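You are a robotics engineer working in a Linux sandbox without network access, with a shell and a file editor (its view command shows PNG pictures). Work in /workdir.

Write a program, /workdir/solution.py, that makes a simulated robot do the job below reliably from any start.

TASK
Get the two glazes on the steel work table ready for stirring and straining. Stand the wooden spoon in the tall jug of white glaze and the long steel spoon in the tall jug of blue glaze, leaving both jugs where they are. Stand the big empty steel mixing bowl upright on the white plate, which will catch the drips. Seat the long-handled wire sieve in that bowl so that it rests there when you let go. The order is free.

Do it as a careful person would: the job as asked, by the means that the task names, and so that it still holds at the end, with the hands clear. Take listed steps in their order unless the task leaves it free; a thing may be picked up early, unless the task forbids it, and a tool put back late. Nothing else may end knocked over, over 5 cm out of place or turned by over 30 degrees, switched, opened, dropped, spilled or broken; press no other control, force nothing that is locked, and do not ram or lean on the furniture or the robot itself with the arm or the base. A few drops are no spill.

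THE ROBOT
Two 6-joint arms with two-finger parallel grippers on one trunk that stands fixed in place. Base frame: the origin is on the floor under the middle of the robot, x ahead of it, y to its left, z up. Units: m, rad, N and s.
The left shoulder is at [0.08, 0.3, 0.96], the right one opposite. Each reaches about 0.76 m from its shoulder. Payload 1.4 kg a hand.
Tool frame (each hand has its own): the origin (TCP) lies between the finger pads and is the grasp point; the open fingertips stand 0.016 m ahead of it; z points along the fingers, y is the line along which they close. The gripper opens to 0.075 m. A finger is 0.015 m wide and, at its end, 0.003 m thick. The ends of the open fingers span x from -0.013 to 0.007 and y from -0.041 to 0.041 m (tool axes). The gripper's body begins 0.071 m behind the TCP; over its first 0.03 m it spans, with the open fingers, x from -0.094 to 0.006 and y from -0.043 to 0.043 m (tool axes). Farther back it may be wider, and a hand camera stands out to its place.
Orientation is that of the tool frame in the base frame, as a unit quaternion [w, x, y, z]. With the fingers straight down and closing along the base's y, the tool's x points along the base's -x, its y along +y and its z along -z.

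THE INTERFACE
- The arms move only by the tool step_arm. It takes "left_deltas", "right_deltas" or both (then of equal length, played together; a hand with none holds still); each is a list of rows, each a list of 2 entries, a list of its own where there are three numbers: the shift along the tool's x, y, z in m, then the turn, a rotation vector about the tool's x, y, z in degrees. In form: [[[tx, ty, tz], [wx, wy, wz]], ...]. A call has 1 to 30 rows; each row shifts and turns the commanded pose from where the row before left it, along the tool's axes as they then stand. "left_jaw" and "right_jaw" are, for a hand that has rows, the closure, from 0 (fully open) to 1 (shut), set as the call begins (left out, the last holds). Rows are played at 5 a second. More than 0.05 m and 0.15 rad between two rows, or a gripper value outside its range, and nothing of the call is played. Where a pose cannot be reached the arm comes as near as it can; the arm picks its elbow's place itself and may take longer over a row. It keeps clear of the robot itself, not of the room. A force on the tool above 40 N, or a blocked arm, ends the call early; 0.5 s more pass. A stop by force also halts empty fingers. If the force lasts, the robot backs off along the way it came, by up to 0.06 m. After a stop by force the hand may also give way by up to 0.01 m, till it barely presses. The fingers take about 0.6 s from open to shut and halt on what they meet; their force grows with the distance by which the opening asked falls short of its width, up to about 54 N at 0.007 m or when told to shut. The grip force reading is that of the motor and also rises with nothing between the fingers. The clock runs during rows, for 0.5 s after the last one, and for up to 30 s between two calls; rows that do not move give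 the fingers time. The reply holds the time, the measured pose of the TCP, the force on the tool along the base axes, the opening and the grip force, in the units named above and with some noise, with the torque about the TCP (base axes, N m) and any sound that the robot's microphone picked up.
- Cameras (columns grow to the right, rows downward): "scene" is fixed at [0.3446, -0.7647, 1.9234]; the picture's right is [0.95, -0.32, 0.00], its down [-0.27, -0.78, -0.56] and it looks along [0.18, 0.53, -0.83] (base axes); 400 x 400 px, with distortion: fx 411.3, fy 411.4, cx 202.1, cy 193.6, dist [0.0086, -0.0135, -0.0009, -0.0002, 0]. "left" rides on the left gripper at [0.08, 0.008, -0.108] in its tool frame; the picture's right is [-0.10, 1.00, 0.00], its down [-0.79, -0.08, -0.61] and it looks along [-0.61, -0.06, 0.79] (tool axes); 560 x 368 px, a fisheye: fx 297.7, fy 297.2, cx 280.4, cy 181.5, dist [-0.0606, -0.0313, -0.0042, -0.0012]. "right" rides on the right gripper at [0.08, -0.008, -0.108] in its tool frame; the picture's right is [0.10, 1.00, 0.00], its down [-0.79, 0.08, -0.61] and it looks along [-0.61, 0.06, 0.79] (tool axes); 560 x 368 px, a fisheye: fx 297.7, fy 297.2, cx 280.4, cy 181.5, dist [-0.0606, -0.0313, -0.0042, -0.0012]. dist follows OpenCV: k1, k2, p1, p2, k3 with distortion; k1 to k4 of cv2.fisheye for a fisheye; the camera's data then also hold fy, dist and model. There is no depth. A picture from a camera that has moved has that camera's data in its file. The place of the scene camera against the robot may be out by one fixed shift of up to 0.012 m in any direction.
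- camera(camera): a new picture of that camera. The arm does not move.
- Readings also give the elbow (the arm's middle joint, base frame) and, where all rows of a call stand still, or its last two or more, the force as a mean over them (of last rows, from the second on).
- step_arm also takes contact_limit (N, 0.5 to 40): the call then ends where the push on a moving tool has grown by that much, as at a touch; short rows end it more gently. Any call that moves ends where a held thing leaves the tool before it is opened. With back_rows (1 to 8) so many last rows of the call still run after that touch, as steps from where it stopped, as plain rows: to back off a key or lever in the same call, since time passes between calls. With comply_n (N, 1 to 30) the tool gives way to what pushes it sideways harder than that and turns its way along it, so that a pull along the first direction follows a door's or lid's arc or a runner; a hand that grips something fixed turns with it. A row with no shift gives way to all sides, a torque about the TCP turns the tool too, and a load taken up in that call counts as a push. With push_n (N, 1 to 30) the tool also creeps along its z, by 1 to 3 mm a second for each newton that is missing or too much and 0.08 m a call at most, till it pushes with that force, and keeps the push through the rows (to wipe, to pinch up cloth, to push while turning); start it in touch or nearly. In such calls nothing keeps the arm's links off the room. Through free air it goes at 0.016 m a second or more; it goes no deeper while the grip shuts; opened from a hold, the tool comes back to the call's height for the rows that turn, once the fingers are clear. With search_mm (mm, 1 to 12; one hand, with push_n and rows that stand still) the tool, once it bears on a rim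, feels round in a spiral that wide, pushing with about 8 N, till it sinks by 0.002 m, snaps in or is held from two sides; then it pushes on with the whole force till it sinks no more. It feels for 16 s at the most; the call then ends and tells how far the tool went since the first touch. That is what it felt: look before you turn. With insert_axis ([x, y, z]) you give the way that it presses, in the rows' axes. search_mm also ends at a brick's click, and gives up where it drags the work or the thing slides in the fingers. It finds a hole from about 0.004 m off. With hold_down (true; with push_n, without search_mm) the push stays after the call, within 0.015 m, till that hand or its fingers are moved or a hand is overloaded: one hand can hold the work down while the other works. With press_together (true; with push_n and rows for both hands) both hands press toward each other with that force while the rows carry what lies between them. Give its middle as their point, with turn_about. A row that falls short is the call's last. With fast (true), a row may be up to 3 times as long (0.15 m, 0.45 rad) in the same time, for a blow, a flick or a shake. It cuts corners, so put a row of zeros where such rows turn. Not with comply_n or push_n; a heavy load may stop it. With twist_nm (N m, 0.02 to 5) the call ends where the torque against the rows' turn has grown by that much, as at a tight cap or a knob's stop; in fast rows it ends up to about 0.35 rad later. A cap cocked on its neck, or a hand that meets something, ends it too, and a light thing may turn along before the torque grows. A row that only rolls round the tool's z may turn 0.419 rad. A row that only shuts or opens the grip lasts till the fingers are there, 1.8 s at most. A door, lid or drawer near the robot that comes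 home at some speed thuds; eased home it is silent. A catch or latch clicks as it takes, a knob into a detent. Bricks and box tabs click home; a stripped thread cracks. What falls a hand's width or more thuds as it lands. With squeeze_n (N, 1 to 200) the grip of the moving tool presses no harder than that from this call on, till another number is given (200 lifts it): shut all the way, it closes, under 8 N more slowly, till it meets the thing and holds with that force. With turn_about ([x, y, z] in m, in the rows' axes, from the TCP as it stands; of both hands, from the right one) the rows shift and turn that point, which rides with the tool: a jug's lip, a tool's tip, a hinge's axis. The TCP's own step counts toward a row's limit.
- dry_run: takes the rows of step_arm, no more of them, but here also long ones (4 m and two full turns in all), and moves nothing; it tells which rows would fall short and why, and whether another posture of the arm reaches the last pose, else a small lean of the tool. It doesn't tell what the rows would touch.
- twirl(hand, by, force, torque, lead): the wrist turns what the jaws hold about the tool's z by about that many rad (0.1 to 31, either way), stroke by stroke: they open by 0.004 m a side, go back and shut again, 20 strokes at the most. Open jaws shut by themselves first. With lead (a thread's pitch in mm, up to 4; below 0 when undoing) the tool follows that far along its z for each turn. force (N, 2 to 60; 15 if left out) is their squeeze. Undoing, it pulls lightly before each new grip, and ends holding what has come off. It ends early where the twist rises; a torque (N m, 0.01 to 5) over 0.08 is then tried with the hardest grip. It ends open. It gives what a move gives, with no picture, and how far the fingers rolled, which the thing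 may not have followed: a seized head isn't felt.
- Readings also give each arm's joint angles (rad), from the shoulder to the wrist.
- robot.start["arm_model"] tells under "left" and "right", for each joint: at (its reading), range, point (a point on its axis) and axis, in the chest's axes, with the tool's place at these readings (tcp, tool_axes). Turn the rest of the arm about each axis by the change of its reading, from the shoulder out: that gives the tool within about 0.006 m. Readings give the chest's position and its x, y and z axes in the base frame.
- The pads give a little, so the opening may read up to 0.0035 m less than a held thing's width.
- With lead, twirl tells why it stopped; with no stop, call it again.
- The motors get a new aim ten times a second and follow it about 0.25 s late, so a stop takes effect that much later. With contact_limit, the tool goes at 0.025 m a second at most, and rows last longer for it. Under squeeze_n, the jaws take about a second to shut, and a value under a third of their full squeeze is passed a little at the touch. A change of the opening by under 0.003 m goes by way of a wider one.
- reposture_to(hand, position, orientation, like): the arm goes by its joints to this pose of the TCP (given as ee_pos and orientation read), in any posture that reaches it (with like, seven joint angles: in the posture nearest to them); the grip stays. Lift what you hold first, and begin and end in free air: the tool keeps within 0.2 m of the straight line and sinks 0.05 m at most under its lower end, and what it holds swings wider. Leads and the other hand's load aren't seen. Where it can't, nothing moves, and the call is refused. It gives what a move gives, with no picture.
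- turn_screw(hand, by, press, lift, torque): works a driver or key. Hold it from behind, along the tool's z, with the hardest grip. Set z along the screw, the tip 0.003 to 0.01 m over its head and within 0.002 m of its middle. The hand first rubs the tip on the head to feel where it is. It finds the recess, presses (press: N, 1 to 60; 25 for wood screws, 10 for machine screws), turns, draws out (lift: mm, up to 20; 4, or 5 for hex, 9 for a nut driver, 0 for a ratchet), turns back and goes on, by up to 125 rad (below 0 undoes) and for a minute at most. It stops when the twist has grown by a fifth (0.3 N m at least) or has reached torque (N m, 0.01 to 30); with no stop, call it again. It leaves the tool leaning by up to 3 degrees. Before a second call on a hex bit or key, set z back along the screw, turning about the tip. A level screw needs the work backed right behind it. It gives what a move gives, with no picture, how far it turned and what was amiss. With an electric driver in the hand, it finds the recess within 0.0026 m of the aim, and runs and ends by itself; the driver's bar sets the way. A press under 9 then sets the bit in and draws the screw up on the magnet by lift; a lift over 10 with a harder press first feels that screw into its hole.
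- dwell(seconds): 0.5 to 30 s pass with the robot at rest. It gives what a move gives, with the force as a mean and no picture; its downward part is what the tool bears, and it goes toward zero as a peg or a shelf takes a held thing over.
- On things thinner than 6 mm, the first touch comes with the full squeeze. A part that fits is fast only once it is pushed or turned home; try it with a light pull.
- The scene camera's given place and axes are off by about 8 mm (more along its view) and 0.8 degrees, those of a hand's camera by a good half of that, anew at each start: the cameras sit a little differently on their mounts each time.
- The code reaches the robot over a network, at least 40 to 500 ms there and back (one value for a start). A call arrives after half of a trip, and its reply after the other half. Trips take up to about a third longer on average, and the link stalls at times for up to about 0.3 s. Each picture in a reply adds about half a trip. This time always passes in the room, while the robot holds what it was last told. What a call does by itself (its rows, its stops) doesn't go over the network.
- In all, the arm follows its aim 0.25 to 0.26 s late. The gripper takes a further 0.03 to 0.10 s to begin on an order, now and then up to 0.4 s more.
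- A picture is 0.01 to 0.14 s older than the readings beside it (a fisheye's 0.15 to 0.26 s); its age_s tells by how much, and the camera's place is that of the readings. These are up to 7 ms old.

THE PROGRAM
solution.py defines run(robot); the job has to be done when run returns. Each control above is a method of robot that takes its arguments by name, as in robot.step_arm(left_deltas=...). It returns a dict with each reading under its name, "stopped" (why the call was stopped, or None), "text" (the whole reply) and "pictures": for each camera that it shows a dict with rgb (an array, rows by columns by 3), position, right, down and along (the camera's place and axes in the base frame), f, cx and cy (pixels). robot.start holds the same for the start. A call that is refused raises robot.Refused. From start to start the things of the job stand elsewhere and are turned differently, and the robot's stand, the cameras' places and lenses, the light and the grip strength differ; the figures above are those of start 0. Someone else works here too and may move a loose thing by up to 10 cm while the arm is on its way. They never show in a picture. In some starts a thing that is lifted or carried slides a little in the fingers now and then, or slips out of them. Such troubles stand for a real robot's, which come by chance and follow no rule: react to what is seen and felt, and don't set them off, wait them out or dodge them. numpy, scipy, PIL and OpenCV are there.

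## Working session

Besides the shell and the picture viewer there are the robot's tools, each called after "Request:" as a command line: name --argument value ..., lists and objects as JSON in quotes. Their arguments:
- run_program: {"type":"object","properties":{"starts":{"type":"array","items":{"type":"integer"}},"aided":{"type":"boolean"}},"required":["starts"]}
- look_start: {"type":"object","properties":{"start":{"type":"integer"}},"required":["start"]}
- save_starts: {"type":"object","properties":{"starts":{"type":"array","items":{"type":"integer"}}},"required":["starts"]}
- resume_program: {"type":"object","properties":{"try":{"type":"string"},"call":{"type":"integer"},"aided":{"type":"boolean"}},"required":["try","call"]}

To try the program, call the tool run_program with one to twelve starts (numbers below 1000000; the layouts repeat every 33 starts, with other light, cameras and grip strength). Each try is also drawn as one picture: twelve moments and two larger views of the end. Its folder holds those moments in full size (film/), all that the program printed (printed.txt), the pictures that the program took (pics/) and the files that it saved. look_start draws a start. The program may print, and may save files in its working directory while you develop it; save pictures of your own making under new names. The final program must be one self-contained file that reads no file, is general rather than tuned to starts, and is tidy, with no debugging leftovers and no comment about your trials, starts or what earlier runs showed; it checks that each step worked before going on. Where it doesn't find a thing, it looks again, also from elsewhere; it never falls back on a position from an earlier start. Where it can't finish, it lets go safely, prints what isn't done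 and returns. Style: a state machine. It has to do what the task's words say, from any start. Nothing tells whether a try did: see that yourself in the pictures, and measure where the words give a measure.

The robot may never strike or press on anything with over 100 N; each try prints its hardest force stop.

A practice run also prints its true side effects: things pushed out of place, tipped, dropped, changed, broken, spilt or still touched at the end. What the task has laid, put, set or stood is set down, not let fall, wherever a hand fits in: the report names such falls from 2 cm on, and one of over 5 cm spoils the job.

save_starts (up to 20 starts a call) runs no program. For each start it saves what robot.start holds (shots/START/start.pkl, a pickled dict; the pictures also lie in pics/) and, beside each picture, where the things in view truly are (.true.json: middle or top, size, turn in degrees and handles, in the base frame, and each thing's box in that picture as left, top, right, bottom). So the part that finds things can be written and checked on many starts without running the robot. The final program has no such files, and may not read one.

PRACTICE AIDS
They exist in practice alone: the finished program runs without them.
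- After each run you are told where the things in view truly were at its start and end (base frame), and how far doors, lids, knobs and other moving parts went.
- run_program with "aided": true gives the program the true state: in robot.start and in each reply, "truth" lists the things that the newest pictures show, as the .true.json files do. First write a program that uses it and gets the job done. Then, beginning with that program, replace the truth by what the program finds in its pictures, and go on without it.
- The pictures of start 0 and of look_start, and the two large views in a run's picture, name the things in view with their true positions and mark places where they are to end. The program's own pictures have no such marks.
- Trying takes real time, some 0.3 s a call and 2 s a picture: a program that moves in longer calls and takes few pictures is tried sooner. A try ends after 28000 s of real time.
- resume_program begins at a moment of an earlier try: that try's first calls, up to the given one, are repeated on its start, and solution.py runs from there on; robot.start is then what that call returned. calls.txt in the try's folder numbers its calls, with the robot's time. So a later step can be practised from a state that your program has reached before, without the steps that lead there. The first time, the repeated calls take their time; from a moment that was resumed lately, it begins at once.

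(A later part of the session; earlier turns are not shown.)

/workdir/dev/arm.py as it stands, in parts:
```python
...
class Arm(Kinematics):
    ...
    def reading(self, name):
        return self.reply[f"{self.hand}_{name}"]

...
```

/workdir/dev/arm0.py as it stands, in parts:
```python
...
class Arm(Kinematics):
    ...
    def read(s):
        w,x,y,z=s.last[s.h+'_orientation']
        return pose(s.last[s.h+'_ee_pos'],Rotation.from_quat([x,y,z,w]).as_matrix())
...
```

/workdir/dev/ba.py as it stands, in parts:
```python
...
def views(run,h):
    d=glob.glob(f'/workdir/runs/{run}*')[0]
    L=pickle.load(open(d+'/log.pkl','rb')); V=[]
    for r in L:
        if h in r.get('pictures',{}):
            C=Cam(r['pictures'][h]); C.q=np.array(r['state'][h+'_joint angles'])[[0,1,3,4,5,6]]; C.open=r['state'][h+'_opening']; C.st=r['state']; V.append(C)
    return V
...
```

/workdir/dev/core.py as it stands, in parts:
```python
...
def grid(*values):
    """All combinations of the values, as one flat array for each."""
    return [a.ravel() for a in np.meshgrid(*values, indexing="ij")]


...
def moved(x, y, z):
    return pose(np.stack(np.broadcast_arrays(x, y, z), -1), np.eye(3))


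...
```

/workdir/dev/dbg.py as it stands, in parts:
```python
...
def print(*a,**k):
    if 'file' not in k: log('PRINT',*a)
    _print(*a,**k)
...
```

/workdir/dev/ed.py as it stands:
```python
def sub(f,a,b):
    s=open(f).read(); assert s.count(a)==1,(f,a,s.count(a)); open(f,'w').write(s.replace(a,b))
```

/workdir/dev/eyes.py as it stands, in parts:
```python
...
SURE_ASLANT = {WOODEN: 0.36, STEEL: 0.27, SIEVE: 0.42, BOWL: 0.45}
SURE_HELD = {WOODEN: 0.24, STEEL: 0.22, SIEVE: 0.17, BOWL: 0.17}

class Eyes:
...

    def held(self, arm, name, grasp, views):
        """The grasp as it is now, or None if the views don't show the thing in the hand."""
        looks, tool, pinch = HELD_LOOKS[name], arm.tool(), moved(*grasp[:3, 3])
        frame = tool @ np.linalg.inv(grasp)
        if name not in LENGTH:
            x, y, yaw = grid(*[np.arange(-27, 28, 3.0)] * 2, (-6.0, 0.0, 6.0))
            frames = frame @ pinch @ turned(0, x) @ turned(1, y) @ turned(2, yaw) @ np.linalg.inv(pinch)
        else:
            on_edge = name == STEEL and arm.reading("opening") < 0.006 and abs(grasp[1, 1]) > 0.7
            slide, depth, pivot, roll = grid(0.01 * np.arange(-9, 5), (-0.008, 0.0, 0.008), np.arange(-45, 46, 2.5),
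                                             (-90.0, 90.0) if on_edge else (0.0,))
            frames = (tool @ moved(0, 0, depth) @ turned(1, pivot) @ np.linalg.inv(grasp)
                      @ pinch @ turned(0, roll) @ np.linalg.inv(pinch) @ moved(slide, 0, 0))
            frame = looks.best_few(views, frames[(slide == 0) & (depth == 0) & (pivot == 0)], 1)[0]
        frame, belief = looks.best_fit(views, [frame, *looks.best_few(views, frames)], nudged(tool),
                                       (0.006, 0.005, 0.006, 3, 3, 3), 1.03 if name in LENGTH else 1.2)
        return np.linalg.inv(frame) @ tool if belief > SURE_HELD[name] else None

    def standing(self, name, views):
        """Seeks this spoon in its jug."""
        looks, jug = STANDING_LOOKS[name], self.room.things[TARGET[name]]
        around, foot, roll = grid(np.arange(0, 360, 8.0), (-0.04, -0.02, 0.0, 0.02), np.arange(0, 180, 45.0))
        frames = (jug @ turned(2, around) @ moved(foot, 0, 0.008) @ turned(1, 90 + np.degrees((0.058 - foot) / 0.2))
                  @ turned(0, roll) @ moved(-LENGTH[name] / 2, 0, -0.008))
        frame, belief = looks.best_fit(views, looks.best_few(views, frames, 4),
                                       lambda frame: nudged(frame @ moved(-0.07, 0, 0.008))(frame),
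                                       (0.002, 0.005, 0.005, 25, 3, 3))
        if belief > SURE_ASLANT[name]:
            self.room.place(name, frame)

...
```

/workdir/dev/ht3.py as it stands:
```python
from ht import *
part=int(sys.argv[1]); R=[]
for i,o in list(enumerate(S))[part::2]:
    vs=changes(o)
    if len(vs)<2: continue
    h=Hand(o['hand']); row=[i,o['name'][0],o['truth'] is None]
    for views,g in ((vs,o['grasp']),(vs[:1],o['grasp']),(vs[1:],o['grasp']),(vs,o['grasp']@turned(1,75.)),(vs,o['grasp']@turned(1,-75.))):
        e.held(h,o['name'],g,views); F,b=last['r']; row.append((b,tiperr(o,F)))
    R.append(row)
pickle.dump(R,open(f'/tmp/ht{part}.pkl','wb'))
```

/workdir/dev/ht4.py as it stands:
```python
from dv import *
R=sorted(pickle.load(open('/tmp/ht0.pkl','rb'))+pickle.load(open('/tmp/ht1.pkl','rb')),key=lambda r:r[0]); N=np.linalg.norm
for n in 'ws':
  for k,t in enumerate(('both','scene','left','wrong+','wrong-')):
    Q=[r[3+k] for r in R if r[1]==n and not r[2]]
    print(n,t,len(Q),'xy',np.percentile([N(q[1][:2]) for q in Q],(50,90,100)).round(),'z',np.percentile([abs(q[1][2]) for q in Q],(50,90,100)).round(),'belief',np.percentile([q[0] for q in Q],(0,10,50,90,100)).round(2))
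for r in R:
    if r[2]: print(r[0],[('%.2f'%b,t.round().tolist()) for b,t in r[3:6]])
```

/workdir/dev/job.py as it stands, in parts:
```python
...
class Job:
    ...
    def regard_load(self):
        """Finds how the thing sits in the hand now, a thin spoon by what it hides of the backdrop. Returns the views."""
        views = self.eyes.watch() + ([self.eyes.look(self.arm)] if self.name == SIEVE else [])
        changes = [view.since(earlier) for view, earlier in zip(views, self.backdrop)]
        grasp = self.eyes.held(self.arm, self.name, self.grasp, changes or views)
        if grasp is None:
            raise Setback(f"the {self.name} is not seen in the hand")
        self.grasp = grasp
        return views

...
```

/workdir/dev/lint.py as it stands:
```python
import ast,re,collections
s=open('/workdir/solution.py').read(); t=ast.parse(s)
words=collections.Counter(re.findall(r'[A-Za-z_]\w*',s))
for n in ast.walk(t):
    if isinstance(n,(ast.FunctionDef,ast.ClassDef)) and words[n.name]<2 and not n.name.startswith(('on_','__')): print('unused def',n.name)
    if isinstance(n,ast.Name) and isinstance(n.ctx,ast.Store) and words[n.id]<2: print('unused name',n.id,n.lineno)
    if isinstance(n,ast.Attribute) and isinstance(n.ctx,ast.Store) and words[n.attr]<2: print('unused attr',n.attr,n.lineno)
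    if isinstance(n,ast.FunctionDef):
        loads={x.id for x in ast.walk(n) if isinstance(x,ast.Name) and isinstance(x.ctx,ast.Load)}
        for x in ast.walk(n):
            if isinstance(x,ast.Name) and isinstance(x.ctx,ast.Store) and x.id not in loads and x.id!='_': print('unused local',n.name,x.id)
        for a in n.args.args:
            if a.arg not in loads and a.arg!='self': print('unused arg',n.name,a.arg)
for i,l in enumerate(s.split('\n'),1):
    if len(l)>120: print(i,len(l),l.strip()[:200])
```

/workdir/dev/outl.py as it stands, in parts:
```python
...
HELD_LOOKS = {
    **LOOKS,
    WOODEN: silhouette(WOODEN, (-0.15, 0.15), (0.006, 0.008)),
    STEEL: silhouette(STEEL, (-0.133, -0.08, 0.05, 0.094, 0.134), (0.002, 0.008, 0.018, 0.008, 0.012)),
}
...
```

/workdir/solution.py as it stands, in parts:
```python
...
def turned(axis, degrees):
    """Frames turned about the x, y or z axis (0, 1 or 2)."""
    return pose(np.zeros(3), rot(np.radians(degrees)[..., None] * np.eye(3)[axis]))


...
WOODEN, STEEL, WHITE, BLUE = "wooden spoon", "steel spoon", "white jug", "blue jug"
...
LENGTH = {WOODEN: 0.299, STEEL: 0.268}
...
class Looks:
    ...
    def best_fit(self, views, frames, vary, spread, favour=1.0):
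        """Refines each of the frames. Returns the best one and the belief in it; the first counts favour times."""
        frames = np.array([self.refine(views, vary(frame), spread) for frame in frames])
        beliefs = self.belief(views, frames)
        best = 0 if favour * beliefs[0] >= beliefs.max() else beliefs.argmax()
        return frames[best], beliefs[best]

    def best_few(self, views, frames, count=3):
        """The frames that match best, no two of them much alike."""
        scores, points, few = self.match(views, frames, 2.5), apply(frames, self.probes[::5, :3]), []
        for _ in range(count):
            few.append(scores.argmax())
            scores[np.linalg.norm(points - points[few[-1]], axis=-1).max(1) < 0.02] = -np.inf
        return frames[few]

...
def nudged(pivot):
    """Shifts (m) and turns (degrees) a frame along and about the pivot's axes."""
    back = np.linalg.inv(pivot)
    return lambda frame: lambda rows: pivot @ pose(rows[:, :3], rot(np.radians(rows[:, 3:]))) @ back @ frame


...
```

```bash
cd /workdir/dev && export OMP_NUM_THREADS=1 && python3 - <<'E'
from ed import sub
sub('eyes.py','''@ turned(2, yaw) @ np.linalg.inv(pinch)
        else:''','''@ turned(2, yaw) @ np.linalg.inv(pinch)
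            guesses = [frame, *looks.best_few(views, frames)]
        else:''')
sub('eyes.py','''            frame = looks.best_few(views, frames[(slide == 0) & (depth == 0) & (pivot == 0)], 1)[0]
        frame, belief = looks.best_fit(views, [frame, *looks.best_few(views, frames)], nudged(tool),
                                       (0.006, 0.005, 0.006, 3, 3, 3), 1.03 if name in LENGTH else 1.2)
''','''            unmoved = frames[(slide == 0) & (depth == 0) & (pivot == 0)]
            guesses = [*looks.best_few(views, unmoved, 1), *looks.best_few(views, frames, 6)]
        frame, belief = looks.best_fit(views, guesses, nudged(tool), (0.006, 0.005, 0.006, 3, 3, 3), 1.2)
''')
sub('eyes.py','SURE_HELD = {WOODEN: 0.24, STEEL: 0.22,','SURE_HELD = {WOODEN: 0.33, STEEL: 0.26,')
sub('job.py','''"""Finds how the thing sits in the hand now, a thin spoon by what it hides of the backdrop. Returns the views."""''','''"""Finds how the thing sits in the hand now (a spoon by what it hides of the backdrop). Returns the views."""''')
E
./mkd.sh && python3 lint.py; (python3 ht3.py 0 & python3 ht3.py 1; wait; python3 ht4.py); diff bak25/solution.py ../solution.py; awk 'length>120' ../solution.py
```

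```text
w both 12 xy [ 9. 12. 14.] z [5. 7. 7.] belief [0.51 0.57 0.64 0.69 0.69]
w scene 12 xy [10. 15. 18.] z [ 8. 12. 14.] belief [0.27 0.4  0.51 0.55 0.62]
w left 12 xy [10. 15. 19.] z [ 4.  7. 11.] belief [0.29 0.48 0.55 0.6  0.6 ]
w wrong+ 12 xy [ 80. 165. 239.] z [178. 285. 316.] belief [0.04 0.05 0.09 0.34 0.48]
w wrong- 12 xy [389. 424. 455.] z [ 83. 119. 125.] belief [0.07 0.11 0.21 0.3  0.4 ]
s both 29 xy [11. 23. 28.] z [ 6.  9. 13.] belief [0.34 0.41 0.51 0.56 0.64]
s scene 29 xy [14. 20. 56.] z [ 8. 22. 68.] belief [0.15 0.33 0.42 0.49 0.58]
s left 29 xy [10. 22. 33.] z [ 5. 12. 14.] belief [0.28 0.32 0.4  0.47 0.53]
s wrong+ 29 xy [ 52.  97. 152.] z [153. 290. 353.] belief [0.04 0.05 0.07 0.18 0.23]
s wrong- 29 xy [151. 277. 416.] z [ 59.  95. 125.] belief [0.09 0.1  0.14 0.19 0.25]
62 [('0.42', [489.0, -36.0, 1246.0]), ('0.36', [494.0, -0.0, 1222.0]), ('0.31', [492.0, -43.0, 1246.0])]
63 [('0.52', [376.0, -91.0, 1208.0]), ('0.45', [376.0, -90.0, 1208.0]), ('0.16', [365.0, -115.0, 1253.0])]
64 [('0.52', [375.0, -97.0, 1222.0]), ('0.45', [375.0, -95.0, 1221.0]), ('0.17', [367.0, -117.0, 1252.0])]
65 [('0.47', [538.0, -39.0, 1248.0]), ('0.46', [546.0, -25.0, 1238.0]), ('0.34', [537.0, -41.0, 1249.0])]
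352a353,361
>     def since(self, earlier):
>         """A view that is black, but red where this one differs from an earlier one from the same place."""
>         now, then = (cv2.GaussianBlur(view.rgb.astype(np.float32), (0, 0), 0.8) + 40 for view in (self, earlier))
>         ratio, view = np.log(now / then), copy.copy(self)
>         change = abs(ratio - np.median(ratio, (0, 1))).max(2)
>         view.rgb = np.clip(change - 2 * np.median(change), 0, 0.2)[..., None] * [200, 0, 0]
>         view.free, view.fields = self.free & earlier.free, {}
>         return view
> 
593c602,620
< HELD_LOOKS = {**LOOKS, STEEL: Looks([*handle_parts(STEEL, 2), wires(oval(0.094, 0.04, 0.028, 0.012))])}
---
> def silhouette(name, xs, zs):
>     """Handle, head and tip of a spoon with the profile xs, zs, as they show from any side in a view of changes."""
> 
>     def stretch(first, last, count, offsets):
>         x = np.linspace(first, last, count)
>         inside = np.column_stack([x, 0 * x, np.interp(x, xs, zs)])
>         return np.vstack([steps(WARM, inside, inside + offset) for offset in offsets])
> 
>     tip, sides = LENGTH[name] / 2, np.array([(0, 1, 0), (0, -1, 0), (0, 0, 1), (0, 0, -1)])
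>     return Looks([stretch(0.005 - tip, tip - 0.09, 12, 0.02 * sides),
>                   stretch(tip - 0.07, tip - 0.02, 5, [0, 0.04, 0.025] * sides),
>                   stretch(tip - 0.02, tip - 0.008, 3, [(0.026, 0, 0), (0.034, 0, 0)] * 2)])
> 
> 
> HELD_LOOKS = {
>     **LOOKS,
>     WOODEN: silhouette(WOODEN, (-0.15, 0.15), (0.006, 0.008)),
>     STEEL: silhouette(STEEL, (-0.133, -0.08, 0.05, 0.094, 0.134), (0.002, 0.008, 0.018, 0.008, 0.012)),
> }
605c632
< # The least belief with which a thing counts as found: lying on the table, seen from near by, and leaning.
---
> # The least belief with which a thing counts as found: lying on the table, seen from near by, leaning, and held.
608a636
> SURE_HELD = {WOODEN: 0.33, STEEL: 0.26, SIEVE: 0.17, BOWL: 0.17}
749a778
>             guesses = [frame, *looks.best_few(views, frames)]
752,759c781,788
<             rolls = (-90.0, 90.0) if on_edge else (0.0,)
<             slide, pivot, roll = grid(np.arange(-0.09, 0.05, 0.01), np.arange(-45, 46, 2.5), rolls)
<             frames = tool @ turned(1, pivot) @ np.linalg.inv(grasp) @ pinch @ turned(0, roll) @ np.linalg.inv(pinch)
<             frames = frames @ moved(slide, 0, 0)
<             frame = looks.best_few(views, frames[(slide ** 2 < 1e-6) & (pivot == 0)], 1)[0]
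<         frame, belief = looks.best_fit(views, [frame, *looks.best_few(views, frames)], nudged(tool),
<                                        (0.006, 0.005, 0.006, 3, 3, 3), 1.2)
<         return np.linalg.inv(frame) @ tool if belief > 0.17 else None
---
>             slide, depth, pivot, roll = grid(0.01 * np.arange(-9, 5), (-0.008, 0.0, 0.008), np.arange(-45, 46, 2.5),
>                                              (-90.0, 90.0) if on_edge else (0.0,))
>             frames = (tool @ moved(0, 0, depth) @ turned(1, pivot) @ np.linalg.inv(grasp)
>                       @ pinch @ turned(0, roll) @ np.linalg.inv(pinch) @ moved(slide, 0, 0))
>             unmoved = frames[(slide == 0) & (depth == 0) & (pivot == 0)]
>             guesses = [*looks.best_few(views, unmoved, 1), *looks.best_few(views, frames, 6)]
>         frame, belief = looks.best_fit(views, guesses, nudged(tool), (0.006, 0.005, 0.006, 3, 3, 3), 1.2)
>         return np.linalg.inv(frame) @ tool if belief > SURE_HELD[name] else None
1335c1364
<         self.trail = []
---
>         self.trail, self.backdrop = [], []
1396a1426
>         self.backdrop = self.eyes.watch() if name in LENGTH and self.way.target else []
1517,1519c1547,1550
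<         """Finds how the thing sits in the hand now. Returns the views."""
<         views = self.eyes.watch() + ([] if self.name == BOWL else [self.eyes.look(self.arm)])
<         grasp = self.eyes.held(self.arm, self.name, self.grasp, views)
---
>         """Finds how the thing sits in the hand now (a spoon by what it hides of the backdrop). Returns the views."""
>         views = self.eyes.watch() + ([self.eyes.look(self.arm)] if self.name == SIEVE else [])
>         changes = [view.since(earlier) for view, earlier in zip(views, self.backdrop)]
>         grasp = self.eyes.held(self.arm, self.name, self.grasp, changes or views)
```

```bash
cd /workdir/dev && export OMP_NUM_THREADS=1 && python3 - <<'E'
from ed import sub
s=open('eyes.py').read()
a=s.index('    def held(self'); b=s.index('    def standing(self')
new='''    def held(self, arm, name, grasp, views):
        """The grasp as it is now, or None if the views don't show the thing in the hand."""
        looks, tool, pinch = HELD_LOOKS[name], arm.tool(), moved(*grasp[:3, 3])
        if name in LENGTH:
            on_edge = name == STEEL and arm.reading("opening") < 0.006 and abs(grasp[1, 1]) > 0.7
            slide, depth, pivot, roll = grid(0.01 * np.arange(-9, 5), (-0.008, 0.0, 0.008), np.arange(-45, 46, 2.5),
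                                             (-90.0, 90.0) if on_edge else (0.0,))
            frames = (tool @ moved(0, 0, depth) @ turned(1, pivot) @ np.linalg.inv(grasp)
                      @ pinch @ turned(0, roll) @ np.linalg.inv(pinch) @ moved(slide, 0, 0))
            guesses, favour = looks.best_few(views, frames, 8), 1.0
        else:
            frame, (x, y, yaw) = tool @ np.linalg.inv(grasp), grid(*[np.arange(-27, 28, 3.0)] * 2, (-6.0, 0.0, 6.0))
            frames = frame @ pinch @ turned(0, x) @ turned(1, y) @ turned(2, yaw) @ np.linalg.inv(pinch)
            guesses, favour = [frame, *looks.best_few(views, frames)], 1.2
        frame, belief = looks.best_fit(views, guesses, nudged(tool), (0.006, 0.005, 0.006, 3, 3, 3), favour)
        return np.linalg.inv(frame) @ tool if belief > SURE_HELD[name] else None

'''
open('eyes.py','w').write(s[:a]+new+s[b:])
E
./mkd.sh && python3 lint.py; (python3 ht3.py 0 & python3 ht3.py 1; wait; python3 ht4.py); python3 ht5.py 63
```

```text
w both 12 xy [ 8. 16. 16.] z [4. 6. 7.] belief [0.5  0.58 0.65 0.69 0.69]
w scene 12 xy [16. 30. 40.] z [26. 42. 56.] belief [0.28 0.42 0.53 0.57 0.62]
w left 12 xy [14. 22. 24.] z [ 4. 12. 54.] belief [0.34 0.48 0.56 0.6  0.6 ]
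w wrong+ 12 xy [ 56. 161. 167.] z [112. 278. 316.] belief [0.05 0.05 0.09 0.34 0.48]
w wrong- 12 xy [389. 424. 455.] z [ 83. 119. 125.] belief [0.07 0.11 0.21 0.3  0.4 ]
s both 29 xy [11. 16. 28.] z [ 5. 11. 13.] belief [0.38 0.42 0.51 0.58 0.64]
s scene 29 xy [17. 31. 69.] z [18. 41. 86.] belief [0.15 0.35 0.44 0.5  0.59]
s left 29 xy [11. 20. 32.] z [ 5. 10. 22.] belief [0.29 0.32 0.41 0.48 0.54]
s wrong+ 29 xy [ 52.  97. 152.] z [132. 290. 336.] belief [0.04 0.05 0.07 0.18 0.23]
s wrong- 29 xy [151. 278. 416.] z [ 59.  95. 125.] belief [0.09 0.1  0.14 0.19 0.25]
62 [('0.42', [489.0, -36.0, 1246.0]), ('0.37', [495.0, -3.0, 1224.0]), ('0.31', [492.0, -43.0, 1246.0])]
63 [('0.54', [377.0, -117.0, 1228.0]), ('0.47', [377.0, -110.0, 1223.0]), ('0.16', [365.0, -115.0, 1253.0])]
64 [('0.55', [374.0, -115.0, 1239.0]), ('0.48', [376.0, -119.0, 1242.0]), ('0.17', [367.0, -117.0, 1252.0])]
65 [('0.47', [538.0, -39.0, 1248.0]), ('0.46', [546.0, -25.0, 1238.0]), ('0.34', [537.0, -41.0, 1249.0])]
{'run': '047_start1045', 'n': 220, 'name': 'steel spoon'}
fit 0.5419033227652484 [ 377.46 -116.61 1228.23] old [ 393.65  -97.6  1203.47]
[[ 1.   -0.04 -0.   -0.03]
 [ 0.04  1.    0.04  0.  ]
 [ 0.   -0.04  1.    0.02]
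 [ 0.    0.    0.    1.  ]]
None
```

View /tmp/c.png

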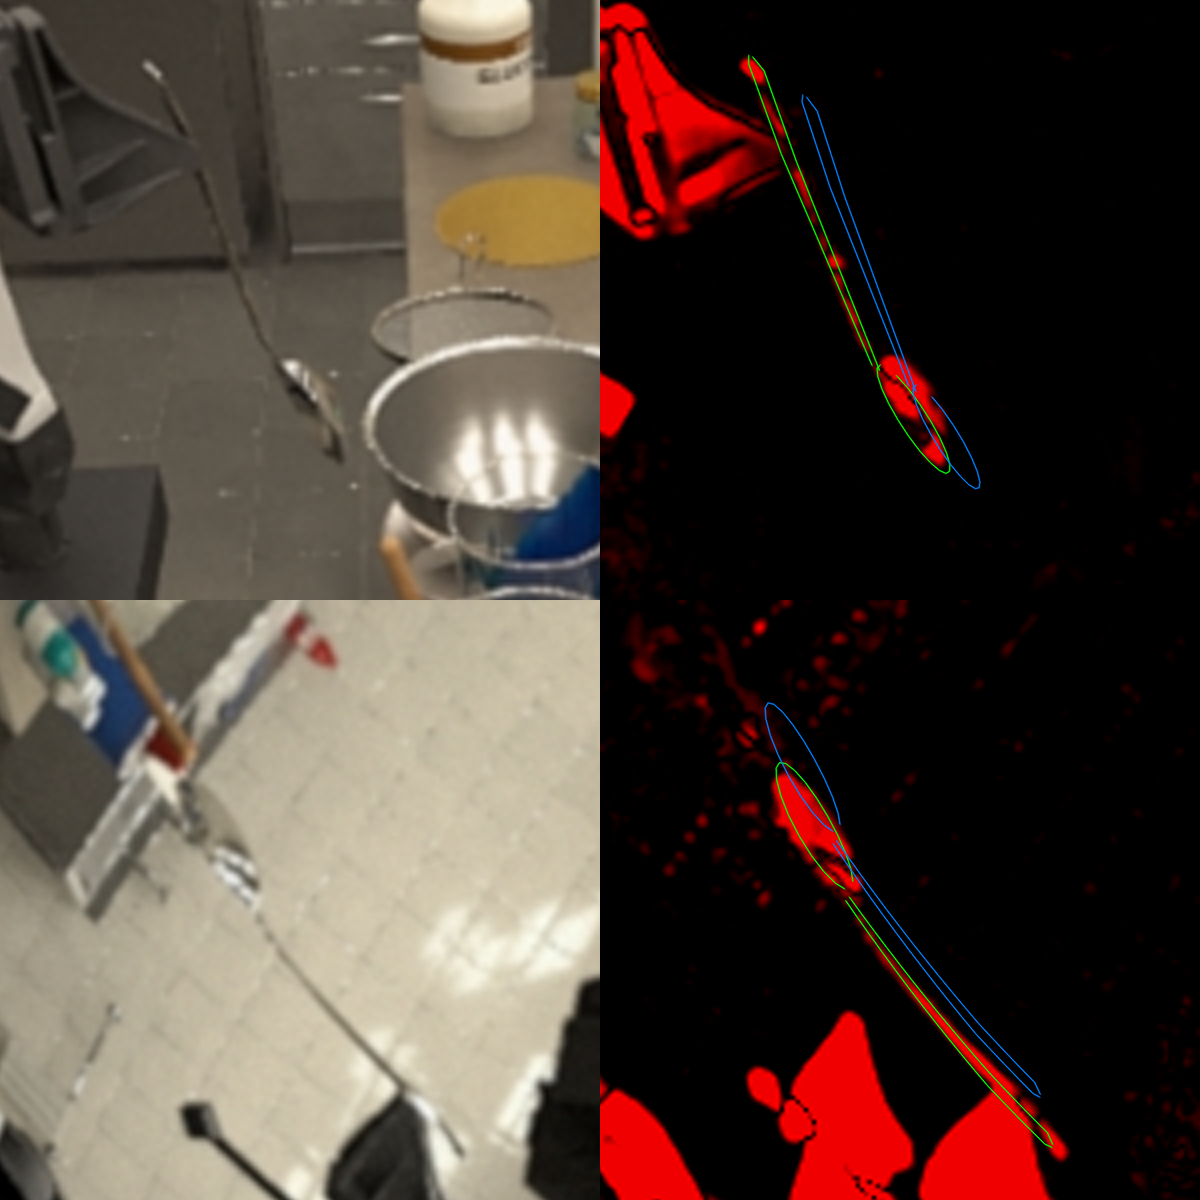

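```bash
cd /workdir/dev && mkdir -p bak26 && cp core.py shapes.py vis.py outl.py eyes.py arm.py plan.py job.py ../solution.py bak26/ && python3 -c "
import ast;ast.parse(open('/workdir/solution.py').read())"
```

```text
(no output)
```

Request:
run_program --starts '[1047,1048,1049,1050,1051,1052,1053,1054,1055,1056,1057,1058]'

```text
start 1047: the program ran to its end; ended at 609 s after 312 calls; force stops 0; side effects: none; picture: runs/049_start1047/film.png
truly, at the start (base frame, m): wooden spoon middle [0.51, -0.38, 0.908], turned 90.0 degrees; white glaze jug middle [0.532, -0.151, 1.002], turned -75.0 degrees; serving spoon middle [0.57, -0.4, 0.911], turned 90.0 degrees; blue glaze jug middle [0.542, -0.018, 1.0], turned 16.0 degrees; steel mixing bowl middle [0.7, -0.4, 0.962], turned 90.0 degrees; plate top [0.565, 0.21, 0.905], turned 90.0 degrees; sieve middle [0.577, 0.468, 0.946], turned 179.0 degrees; teal gel colour middle [0.528, -0.597, 0.956], turned 85.0 degrees; white plate middle [0.565, 0.21, 0.913], turned 90.0 degrees; egg yellow gel colour middle [0.54, -0.649, 0.956], turned 100.0 degrees; lid middle [0.528, -0.597, 1.008], turned 85.0 degrees; white gel colour middle [0.528, -0.701, 0.956], turned 115.0 degrees; lid middle [0.54, -0.649, 1.008], turned 100.0 degrees; lid middle [0.528, -0.701, 1.008], turned 115.0 degrees; large sponge crumb middle [0.542, 0.062, 0.904], turned 110.0 degrees; red rubber spatula middle [0.584, -0.817, 1.02], turned 101.0 degrees
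truly, at the end (base frame, m): wooden spoon middle [0.496, -0.175, 1.048], turned -4.0 degrees; white glaze jug middle [0.532, -0.151, 1.002], turned -75.0 degrees; serving spoon middle [0.526, -0.04, 1.036], turned 30.0 degrees; blue glaze jug middle [0.542, -0.018, 1.0], turned 16.0 degrees; steel mixing bowl middle [0.575, 0.21, 0.967], turned 119.0 degrees; plate top [0.565, 0.21, 0.905], turned 90.0 degrees; sieve middle [0.562, 0.285, 0.99], turned 103.0 degrees; lid middle [0.528, -0.597, 1.008], turned 85.0 degrees; lid middle [0.54, -0.649, 1.008], turned 100.0 degrees; lid middle [0.528, -0.701, 1.008], turned 115.0 degrees; teal gel colour middle [0.528, -0.597, 0.956], turned 85.0 degrees
AIM: the steel spoon is not where it was

start 1048: the program ran to its end; ended at 625 s after 288 calls; force stops 0; side effects: none; picture: runs/049_start1048/film.png
truly, at the start (base frame, m): wooden spoon middle [0.46, -0.38, 0.908], turned 90.0 degrees; white glaze jug middle [0.482, -0.151, 1.002], turned -75.0 degrees; griddle stand middle [-1.065, -0.222, 0.325], turned 90.0 degrees; serving spoon middle [0.52, -0.4, 0.911], turned 90.0 degrees; blue glaze jug middle [0.492, -0.018, 1.0], turned 16.0 degrees; steel mixing bowl middle [0.65, -0.4, 0.962], turned 90.0 degrees; plate top [0.515, 0.21, 0.905], turned 90.0 degrees; sieve middle [0.526, 0.535, 0.946], turned 176.0 degrees; teal gel colour middle [0.478, -0.597, 0.956], turned 85.0 degrees; white plate middle [0.515, 0.21, 0.913], turned 90.0 degrees; egg yellow gel colour middle [0.49, -0.649, 0.956], turned 100.0 degrees; lid middle [0.478, -0.597, 1.008], turned 85.0 degrees; white gel colour middle [0.478, -0.701, 0.956], turned 115.0 degrees; lid middle [0.49, -0.649, 1.008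], turned 100.0 degrees; lid middle [0.478, -0.701, 1.008], turned 115.0 degrees; red rubber spatula middle [0.534, -0.817, 1.02], turned 101.0 degrees
truly, at the end (base frame, m): wooden spoon middle [0.444, -0.161, 1.048], turned 1.0 degrees; white glaze jug middle [0.482, -0.151, 1.002], turned -75.0 degrees; griddle stand middle [-1.065, -0.222, 0.325], turned 90.0 degrees; serving spoon middle [0.497, -0.048, 1.035], turned 68.0 degrees; blue glaze jug middle [0.492, -0.018, 1.0], turned 16.0 degrees; steel mixing bowl middle [0.518, 0.215, 0.967], turned 136.0 degrees; plate top [0.515, 0.21, 0.905], turned 90.0 degrees; sieve middle [0.527, 0.291, 0.99], turned 91.0 degrees; lid middle [0.478, -0.597, 1.008], turned 85.0 degrees; lid middle [0.49, -0.649, 1.008], turned 100.0 degrees; lid middle [0.478, -0.701, 1.008], turned 115.0 degrees; teal gel colour middle [0.478, -0.597, 0.956], turned 85.0 degrees; egg yellow gel colour middle [0.49, -0.649, 0.956], turned 100.0 degrees

start 1049: the program ran to its end; ended at 681 s after 289 calls; force stops 0; side effects: none; picture: runs/049_start1049/film.png
truly, at the start (base frame, m): wooden spoon middle [0.46, -0.43, 0.908], turned 90.0 degrees; white glaze jug middle [0.482, -0.201, 1.002], turned -75.0 degrees; griddle stand middle [-1.065, -0.272, 0.325], turned 90.0 degrees; serving spoon middle [0.52, -0.45, 0.911], turned 90.0 degrees; blue glaze jug middle [0.492, -0.068, 1.0], turned 16.0 degrees; steel mixing bowl middle [0.65, -0.45, 0.962], turned 90.0 degrees; plate top [0.515, 0.16, 0.905], turned 90.0 degrees; sieve middle [0.495, 0.484, 0.946], turned 95.0 degrees; white plate middle [0.515, 0.16, 0.913], turned 90.0 degrees; teal gel colour middle [0.478, -0.647, 0.956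], turned 85.0 degrees; large sponge crumb middle [0.492, 0.012, 0.904], turned 110.0 degrees; lid middle [0.478, -0.647, 1.008], turned 85.0 degrees; egg yellow gel colour middle [0.49, -0.699, 0.956], turned 100.0 degrees; lid middle [0.49, -0.699, 1.008], turned 100.0 degrees; white gel colour middle [0.478, -0.751, 0.956], turned 115.0 degrees
truly, at the end (base frame, m): wooden spoon middle [0.438, -0.21, 1.051], turned 9.0 degrees; white glaze jug middle [0.482, -0.201, 1.002], turned -75.0 degrees; griddle stand middle [-1.065, -0.272, 0.325], turned 90.0 degrees; serving spoon middle [0.538, -0.055, 1.031], turned -165.0 degrees; blue glaze jug middle [0.492, -0.068, 1.0], turned 16.0 degrees; steel mixing bowl middle [0.514, 0.169, 0.967], turned 125.0 degrees; plate top [0.515, 0.16, 0.905], turned 90.0 degrees; sieve middle [0.52, 0.249, 0.991], turned 90.0 degrees; lid middle [0.478, -0.647, 1.008], turned 85.0 degrees; lid middle [0.49, -0.699, 1.008], turned 100.0 degrees; teal gel colour middle [0.478, -0.647, 0.956], turned 85.0 degrees

start 1050: the program ran to its end; ended at 607 s after 332 calls; force stops 0; side effects: none; picture: runs/049_start1050/film.png
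truly, at the start (base frame, m): wooden spoon middle [0.41, -0.48, 0.908], turned 90.0 degrees; white glaze jug middle [0.432, -0.251, 1.002], turned -75.0 degrees; griddle stand middle [-1.115, -0.322, 0.325], turned 90.0 degrees; serving spoon middle [0.667, -0.401, 0.911], turned -3.0 degrees; blue glaze jug middle [0.442, -0.118, 1.0], turned 16.0 degrees; steel mixing bowl middle [0.66, -0.531, 0.962], turned -3.0 degrees; plate top [0.465, 0.11, 0.905], turned 90.0 degrees; sieve middle [0.48, 0.44, 0.946], turned -180.0 degrees; teal gel colour middle [0.428, -0.697, 0.956], turned 85.0 degrees; white plate middle [0.465, 0.11, 0.913], turned 90.0 degrees; lid middle [0.428, -0.697, 1.008], turned 85.0 degrees; egg yellow gel colour middle [0.44, -0.749, 0.956], turned 100.0 degrees; white gel colour middle [0.428, -0.801, 0.956], turned 115.0 degrees; lid middle [0.44, -0.749, 1.008], turned 100.0 degrees; lid middle [0.428, -0.801, 1.008], turned 115.0 degrees; red rubber spatula middle [0.484, -0.917, 1.02], turned 101.0 degrees
truly, at the end (base frame, m): wooden spoon middle [0.414, -0.271, 1.036], turned 20.0 degrees; white glaze jug middle [0.432, -0.251, 1.002], turned -75.0 degrees; griddle stand middle [-1.115, -0.322, 0.325], turned 90.0 degrees; serving spoon middle [0.431, -0.129, 1.032], turned 26.0 degrees; blue glaze jug middle [0.442, -0.118, 1.0], turned 16.0 degrees; steel mixing bowl middle [0.468, 0.11, 0.967], turned 41.0 degrees; plate top [0.465, 0.11, 0.905], turned 90.0 degrees; sieve middle [0.467, 0.191, 0.991], turned 89.0 degrees; lid middle [0.428, -0.697, 1.008], turned 85.0 degrees; lid middle [0.44, -0.749, 1.008], turned 100.0 degrees; teal gel colour middle [0.428, -0.697, 0.956], turned 85.0 degrees
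truly, parts that move: glucose pump slides from 0 (shut) to 22 (open) mm: -0 at the start, -0 to -0 on the way, -0 at the end
CARRY: stopped in row 9 (right hand): the held thing left the tool; the commanded pose is now the measured one

start 1051: the program ran to its end; ended at 607 s after 320 calls; force stops 0; side effects: none; picture: runs/049_start1051/film.png
truly, at the start (base frame, m): wooden spoon middle [0.46, -0.43, 0.908], turned 90.0 degrees; white glaze jug middle [0.482, -0.201, 1.002], turned -75.0 degrees; griddle stand middle [-1.065, -0.272, 0.325], turned 90.0 degrees; serving spoon middle [0.52, -0.45, 0.911], turned 90.0 degrees; blue glaze jug middle [0.492, -0.068, 1.0], turned 16.0 degrees; steel mixing bowl middle [0.65, -0.45, 0.962], turned 90.0 degrees; plate top [0.515, 0.16, 0.905], turned 90.0 degrees; sieve middle [0.42, 0.475, 0.946], turned -168.0 degrees; white plate middle [0.515, 0.16, 0.913], turned 90.0 degrees; teal gel colour middle [0.478, -0.647, 0.956], turned 85.0 degrees; large sponge crumb middle [0.492, 0.012, 0.904], turned 110.0 degrees; lid middle [0.478, -0.647, 1.008], turned 85.0 degrees; egg yellow gel colour middle [0.49, -0.699, 0.956], turned 100.0 degrees; lid middle [0.49, -0.699, 1.008], turned 100.0 degrees; white gel colour middle [0.478, -0.751, 0.956], turned 115.0 degrees; lid middle [0.478, -0.751, 1.008], turned 115.0 degrees
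truly, at the end (base frame, m): wooden spoon middle [0.45, -0.229, 1.046], turned 10.0 degrees; white glaze jug middle [0.482, -0.201, 1.002], turned -75.0 degrees; griddle stand middle [-1.065, -0.272, 0.325], turned 90.0 degrees; serving spoon middle [0.519, -0.096, 1.032], turned 112.0 degrees; blue glaze jug middle [0.492, -0.068, 1.0], turned 16.0 degrees; steel mixing bowl middle [0.52, 0.169, 0.967], turned 132.0 degrees; plate top [0.515, 0.16, 0.905], turned 90.0 degrees; sieve middle [0.488, 0.238, 0.99], turned 114.0 degrees; lid middle [0.478, -0.647, 1.008], turned 85.0 degrees; lid middle [0.49, -0.699, 1.008], turned 100.0 degrees; teal gel colour middle [0.478, -0.647, 0.956], turned 85.0 degrees; lid middle [0.478, -0.751, 1.008], turned 115.0 degrees
CARRY: the wooden spoon has slipped out

start 1052: the program ran to its end; ended at 523 s after 282 calls; force stops 0; side effects: none; picture: runs/049_start1052/film.png
truly, at the start (base frame, m): wooden spoon middle [0.41, -0.48, 0.908], turned 90.0 degrees; white glaze jug middle [0.432, -0.251, 1.002], turned -75.0 degrees; serving spoon middle [0.47, -0.5, 0.911], turned 90.0 degrees; blue glaze jug middle [0.442, -0.118, 1.0], turned 16.0 degrees; steel mixing bowl middle [0.6, -0.5, 0.962], turned 90.0 degrees; plate top [0.465, 0.11, 0.905], turned 90.0 degrees; sieve middle [0.461, 0.434, 0.946], turned 90.0 degrees; teal gel colour middle [0.428, -0.697, 0.956], turned 85.0 degrees; lid middle [0.428, -0.697, 1.008], turned 85.0 degrees; egg yellow gel colour middle [0.44, -0.749, 0.956], turned 100.0 degrees; lid middle [0.44, -0.749, 1.008], turned 100.0 degrees; white gel colour middle [0.428, -0.801, 0.956], turned 115.0 degrees; lid middle [0.428, -0.801, 1.008], turned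 115.0 degrees; gold cake board middle [0.515, 0.74, 0.901], turned 90.0 degrees; red rubber spatula middle [0.484, -0.917, 1.02], turned 101.0 degrees; utensil crock middle [0.49, -0.94, 0.98], turned 90.0 degrees
truly, at the end (base frame, m): wooden spoon middle [0.414, -0.272, 1.037], turned 29.0 degrees; white glaze jug middle [0.432, -0.251, 1.002], turned -75.0 degrees; serving spoon middle [0.488, -0.105, 1.03], turned 175.0 degrees; blue glaze jug middle [0.442, -0.118, 1.0], turned 16.0 degrees; steel mixing bowl middle [0.47, 0.122, 0.967], turned 157.0 degrees; sieve middle [0.475, 0.203, 0.991], turned 91.0 degrees; lid middle [0.428, -0.697, 1.008], turned 85.0 degrees; lid middle [0.44, -0.749, 1.008], turned 100.0 degrees; teal gel colour middle [0.428, -0.697, 0.956], turned 85.0 degrees
truly, parts that move: glucose pump slides from 0 (shut) to 22 (open) mm: -0 at the start, -0 to -0 on the way, -0 at the end
AIM: the mixing bowl is not where it was

start 1053: the program ran to its end; ended at 630 s after 312 calls; force stops 0; side effects: none; picture: runs/049_start1053/film.png
truly, at the start (base frame, m): wooden spoon middle [0.46, -0.43, 0.908], turned 90.0 degrees; white glaze jug middle [0.482, -0.201, 1.002], turned -75.0 degrees; serving spoon middle [0.52, -0.45, 0.911], turned 90.0 degrees; blue glaze jug middle [0.492, -0.068, 1.0], turned 16.0 degrees; steel mixing bowl middle [0.65, -0.45, 0.962], turned 90.0 degrees; plate top [0.515, 0.16, 0.905], turned 90.0 degrees; sieve middle [0.411, 0.503, 0.946], turned -155.0 degrees; white plate middle [0.515, 0.16, 0.913], turned 90.0 degrees; teal gel colour middle [0.478, -0.647, 0.956], turned 85.0 degrees; large sponge crumb middle [0.492, 0.012, 0.904], turned 110.0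 degrees; lid middle [0.478, -0.647, 1.008], turned 85.0 degrees; egg yellow gel colour middle [0.49, -0.699, 0.956], turned 100.0 degrees; lid middle [0.49, -0.699, 1.008], turned 100.0 degrees; white gel colour middle [0.478, -0.751, 0.956], turned 115.0 degrees
truly, at the end (base frame, m): wooden spoon middle [0.444, -0.213, 1.048], turned 1.0 degrees; white glaze jug middle [0.482, -0.201, 1.002], turned -75.0 degrees; serving spoon middle [0.529, -0.033, 1.033], turned -139.0 degrees; blue glaze jug middle [0.492, -0.068, 1.0], turned 16.0 degrees; steel mixing bowl middle [0.513, 0.182, 0.967], turned 137.0 degrees; sieve middle [0.499, 0.261, 0.991], turned 97.0 degrees; lid middle [0.478, -0.647, 1.008], turned 85.0 degrees; lid middle [0.49, -0.699, 1.008], turned 100.0 degrees; teal gel colour middle [0.478, -0.647, 0.956], turned 85.0 degrees; lid middle [0.478, -0.751, 1.008], turned 115.0 degrees
AIM: the steel spoon is not where it was

start 1054: the program ran to its end; ended at 589 s after 313 calls; force stops 0; side effects: none; picture: runs/049_start1054/film.png
truly, at the start (base frame, m): wooden spoon middle [0.46, -0.43, 0.908], turned 90.0 degrees; white glaze jug middle [0.482, -0.201, 1.002], turned -75.0 degrees; griddle stand middle [-1.065, -0.272, 0.325], turned 90.0 degrees; serving spoon middle [0.52, -0.45, 0.911], turned 90.0 degrees; blue glaze jug middle [0.492, -0.068, 1.0], turned 16.0 degrees; steel mixing bowl middle [0.65, -0.45, 0.962], turned 90.0 degrees; plate top [0.515, 0.16, 0.905], turned 90.0 degrees; sieve middle [0.477, 0.489, 0.946], turned 94.0 degrees; white plate middle [0.515, 0.16, 0.913], turned 90.0 degrees; teal gel colour middle [0.478, -0.647, 0.956], turned 85.0 degrees; large sponge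 crumb middle [0.492, 0.012, 0.904], turned 110.0 degrees; lid middle [0.478, -0.647, 1.008], turned 85.0 degrees; egg yellow gel colour middle [0.49, -0.699, 0.956], turned 100.0 degrees; lid middle [0.49, -0.699, 1.008], turned 100.0 degrees; white gel colour middle [0.478, -0.751, 0.956], turned 115.0 degrees; lid middle [0.478, -0.751, 1.008], turned 115.0 degrees
truly, at the end (base frame, m): wooden spoon middle [0.443, -0.209, 1.049], turned 10.0 degrees; white glaze jug middle [0.482, -0.201, 1.002], turned -75.0 degrees; griddle stand middle [-1.065, -0.272, 0.325], turned 90.0 degrees; serving spoon middle [0.542, -0.037, 1.035], turned -151.0 degrees; blue glaze jug middle [0.492, -0.068, 1.0], turned 16.0 degrees; steel mixing bowl middle [0.513, 0.167, 0.967], turned 122.0 degrees; sieve middle [0.52, 0.251, 0.992], turned 90.0 degrees; lid middle [0.478, -0.647, 1.008], turned 85.0 degrees; lid middle [0.49, -0.699, 1.008], turned 100.0 degrees; teal gel colour middle [0.478, -0.647, 0.956], turned 85.0 degrees; lid middle [0.478, -0.751, 1.008], turned 115.0 degrees
AIM: the steel spoon is not where it was

start 1055: the program ran to its end; ended at 637 s after 314 calls; force stops 0; side effects: none; picture: runs/049_start1055/film.png
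truly, at the start (base frame, m): wooden spoon middle [0.41, -0.28, 0.908], turned 90.0 degrees; white glaze jug middle [0.432, -0.051, 1.002], turned -75.0 degrees; griddle stand middle [-1.115, -0.122, 0.325], turned 90.0 degrees; serving spoon middle [0.649, -0.202, 0.911], turned 2.0 degrees; blue glaze jug middle [0.442, 0.082, 1.0], turned 16.0 degrees; steel mixing bowl middle [0.654, -0.332, 0.962], turned 2.0 degrees; plate top [0.465, 0.31, 0.905], turned 90.0 degrees; sieve middle [0.48, 0.64, 0.946], turned -180.0 degrees; teal gel colour middle [0.428, -0.497, 0.956], turned 85.0 degrees; egg yellow gel colour middle [0.44, -0.549, 0.956], turned 100.0 degrees; lid middle [0.428, -0.497, 1.008], turned 85.0 degrees; white gel colour middle [0.428, -0.601, 0.956], turned 115.0 degrees; lid middle [0.44, -0.549, 1.008], turned 100.0 degrees; lid middle [0.428, -0.601, 1.008], turned 115.0 degrees; white plate middle [0.465, 0.31, 0.913], turned 90.0 degrees; utensil crock middle [0.49, -0.74, 0.98], turned 90.0 degrees
truly, at the end (base frame, m): wooden spoon middle [0.401, -0.088, 1.047], turned 30.0 degrees; white glaze jug middle [0.432, -0.051, 1.002], turned -75.0 degrees; griddle stand middle [-1.115, -0.122, 0.325], turned 90.0 degrees; serving spoon middle [0.493, 0.107, 1.034], turned -161.0 degrees; blue glaze jug middle [0.442, 0.082, 1.0], turned 16.0 degrees; steel mixing bowl middle [0.466, 0.328, 0.967], turned 92.0 degrees; plate top [0.465, 0.31, 0.905], turned 90.0 degrees; sieve middle [0.464, 0.408, 0.991], turned 96.0 degrees; lid middle [0.428, -0.497, 1.008], turned 85.0 degrees; lid middle [0.44, -0.549, 1.008], turned 100.0 degrees; lid middle [0.428, -0.601, 1.008], turned 115.0 degrees; teal gel colour middle [0.428, -0.497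, 0.956], turned 85.0 degrees; red rubber spatula middle [0.484, -0.717, 1.02], turned 101.0 degrees; egg yellow gel colour middle [0.44, -0.549, 0.956], turned 100.0 degrees; white gel colour middle [0.428, -0.601, 0.956], turned 115.0 degrees; white rubber spatula middle [0.497, -0.763, 1.02], turned 99.0 degrees
AIM: the steel spoon is not where it was

start 1056: the program ran to its end; ended at 657 s after 321 calls; force stops 0; side effects: none; picture: runs/049_start1056/film.png
truly, at the start (base frame, m): wooden spoon middle [0.46, -0.43, 0.908], turned 90.0 degrees; white glaze jug middle [0.482, -0.201, 1.002], turned -75.0 degrees; serving spoon middle [0.52, -0.45, 0.911], turned 90.0 degrees; blue glaze jug middle [0.492, -0.068, 1.0], turned 16.0 degrees; steel mixing bowl middle [0.65, -0.45, 0.962], turned 90.0 degrees; plate top [0.515, 0.16, 0.905], turned 90.0 degrees; sieve middle [0.479, 0.481, 0.946], turned 95.0 degrees; white plate middle [0.515, 0.16, 0.913], turned 90.0 degrees; teal gel colour middle [0.478, -0.647, 0.956], turned 85.0 degrees; large sponge crumb middle [0.492, 0.012, 0.904], turned 110.0 degrees; lid middle [0.478, -0.647, 1.008], turned 85.0 degrees; egg yellow gel colour middle [0.49, -0.699, 0.956], turned 100.0 degrees; lid middle [0.49, -0.699, 1.008], turned 100.0 degrees; white gel colour middle [0.478, -0.751, 0.956], turned 115.0 degrees
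truly, at the end (base frame, m): wooden spoon middle [0.445, -0.208, 1.048], turned 10.0 degrees; white glaze jug middle [0.482, -0.201, 1.002], turned -75.0 degrees; serving spoon middle [0.532, -0.028, 1.035], turned -156.0 degrees; blue glaze jug middle [0.492, -0.068, 1.0], turned 16.0 degrees; steel mixing bowl middle [0.504, 0.167, 0.967], turned 149.0 degrees; sieve middle [0.511, 0.25, 0.991], turned 90.0 degrees; lid middle [0.478, -0.647, 1.008], turned 85.0 degrees; lid middle [0.49, -0.699, 1.008], turned 100.0 degrees; teal gel colour middle [0.478, -0.647, 0.956], turned 85.0 degrees; lid middle [0.478, -0.751, 1.008], turned 115.0 degrees
AIM: the mixing bowl is not where it was

start 1057: the program ran to its end; ended at 530 s after 289 calls; force stops 0; side effects: none; picture: runs/049_start1057/film.png
truly, at the start (base frame, m): wooden spoon middle [0.51, -0.38, 0.908], turned 90.0 degrees; white glaze jug middle [0.532, -0.151, 1.002], turned -75.0 degrees; serving spoon middle [0.57, -0.4, 0.911], turned 90.0 degrees; blue glaze jug middle [0.542, -0.018, 1.0], turned 16.0 degrees; steel mixing bowl middle [0.7, -0.4, 0.962], turned 90.0 degrees; plate top [0.565, 0.21, 0.905], turned 90.0 degrees; sieve middle [0.484, 0.547, 0.946], turned 147.0 degrees; teal gel colour middle [0.528, -0.597, 0.956], turned 85.0 degrees; white plate middle [0.565, 0.21, 0.913], turned 90.0 degrees; egg yellow gel colour middle [0.54, -0.649, 0.956], turned 100.0 degrees; lid middle [0.528, -0.597, 1.008], turned 85.0 degrees; white gel colour middle [0.528, -0.701, 0.956], turned 115.0 degrees; lid middle [0.54, -0.649, 1.008], turned 100.0 degrees; lid middle [0.528, -0.701, 1.008], turned 115.0 degrees; large sponge crumb middle [0.542,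 0.062, 0.904], turned 110.0 degrees; red rubber spatula middle [0.584, -0.817, 1.02], turned 101.0 degrees
truly, at the end (base frame, m): wooden spoon middle [0.496, -0.159, 1.048], turned 10.0 degrees; white glaze jug middle [0.532, -0.151, 1.002], turned -75.0 degrees; serving spoon middle [0.584, 0.001, 1.03], turned -171.0 degrees; blue glaze jug middle [0.542, -0.018, 1.0], turned 16.0 degrees; steel mixing bowl middle [0.571, 0.216, 0.967], turned 119.0 degrees; sieve middle [0.575, 0.296, 0.991], turned 94.0 degrees; lid middle [0.528, -0.597, 1.008], turned 85.0 degrees; lid middle [0.54, -0.649, 1.008], turned 100.0 degrees; lid middle [0.528, -0.701, 1.008], turned 115.0 degrees; teal gel colour middle [0.528, -0.597, 0.956], turned 85.0 degrees

start 1058: the program ran to its end; ended at 559 s after 294 calls; force stops 0; side effects: none; picture: runs/049_start1058/film.png
truly, at the start (base frame, m): wooden spoon middle [0.46, -0.38, 0.908], turned 90.0 degrees; white glaze jug middle [0.482, -0.151, 1.002], turned -75.0 degrees; serving spoon middle [0.52, -0.4, 0.911], turned 90.0 degrees; blue glaze jug middle [0.492, -0.018, 1.0], turned 16.0 degrees; steel mixing bowl middle [0.65, -0.4, 0.962], turned 90.0 degrees; plate top [0.515, 0.21, 0.905], turned 90.0 degrees; sieve middle [0.419, 0.556, 0.946], turned -172.0 degrees; teal gel colour middle [0.478, -0.597, 0.956], turned 85.0 degrees; white plate middle [0.515, 0.21, 0.913], turned 90.0 degrees; egg yellow gel colour middle [0.49, -0.649, 0.956], turned 100.0 degrees; lid middle [0.478, -0.597, 1.008], turned 85.0 degrees; white gel colour middle [0.478, -0.701, 0.956], turned 115.0 degrees; lid middle [0.49, -0.649, 1.008], turned 100.0 degrees; lid middle [0.478, -0.701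, 1.008], turned 115.0 degrees; red rubber spatula middle [0.534, -0.817, 1.02], turned 101.0 degrees; utensil crock middle [0.54, -0.84, 0.98], turned 90.0 degrees
truly, at the end (base frame, m): wooden spoon middle [0.444, -0.168, 1.049], turned 11.0 degrees; white glaze jug middle [0.482, -0.151, 1.002], turned -75.0 degrees; serving spoon middle [0.468, -0.023, 1.035], turned 29.0 degrees; blue glaze jug middle [0.492, -0.018, 1.0], turned 16.0 degrees; steel mixing bowl middle [0.515, 0.214, 0.967], turned 116.0 degrees; plate top [0.515, 0.21, 0.905], turned 90.0 degrees; sieve middle [0.517, 0.298, 0.991], turned 93.0 degrees; lid middle [0.478, -0.597, 1.008], turned 85.0 degrees; lid middle [0.49, -0.649, 1.008], turned 100.0 degrees; lid middle [0.478, -0.701, 1.008], turned 115.0 degrees; teal gel colour middle [0.478, -0.597, 0.956], turned 85.0 degrees; egg yellow gel colour middle [0.49, -0.649, 0.956], turned 100.0 degrees
```

```bash
cd /workdir/runs && ls 049_start1054 049_start1054/film 049_start1054/pics | head -40; ls 049_start1054/pics | tail -30; python3 -c "
from PIL import Image
print(Image.open('049_start1054/film.png').size)"
```

```text
049_start1054:
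calls.txt
film
film.png
pics
printed.txt
solution.py

049_start1054/film:
00_0s.png
01_44s.png
02_128s.png
03_157s.png
04_209s.png
05_274s.png
06_364s.png
07_407s.png
08_460s.png
09_483s.png
10_549s.png
11_589s.png

049_start1054/pics:
000_left.json
000_left.png
000_right.json
000_right.png
000_scene.json
000_scene.png
007_right.json
007_right.png
009_right.json
009_right.png
011_right.json
011_right.png
014_right.json
014_right.png
016_right.json
016_right.png
019_right.json
316_right.json
316_right.png
318_right.json
318_right.png
320_right.json
320_right.png
323_scene.json
323_scene.png
324_right.json
324_right.png
325_left.json
325_left.png
327_left.json
327_left.png
329_left.json
329_left.png
331_left.json
331_left.png
333_left.json
333_left.png
335_left.json
335_left.png
337_left.json
337_left.png
340_scene.json
340_scene.png
341_right.json
341_right.png
342_left.json
342_left.png
(1280, 1000)
```

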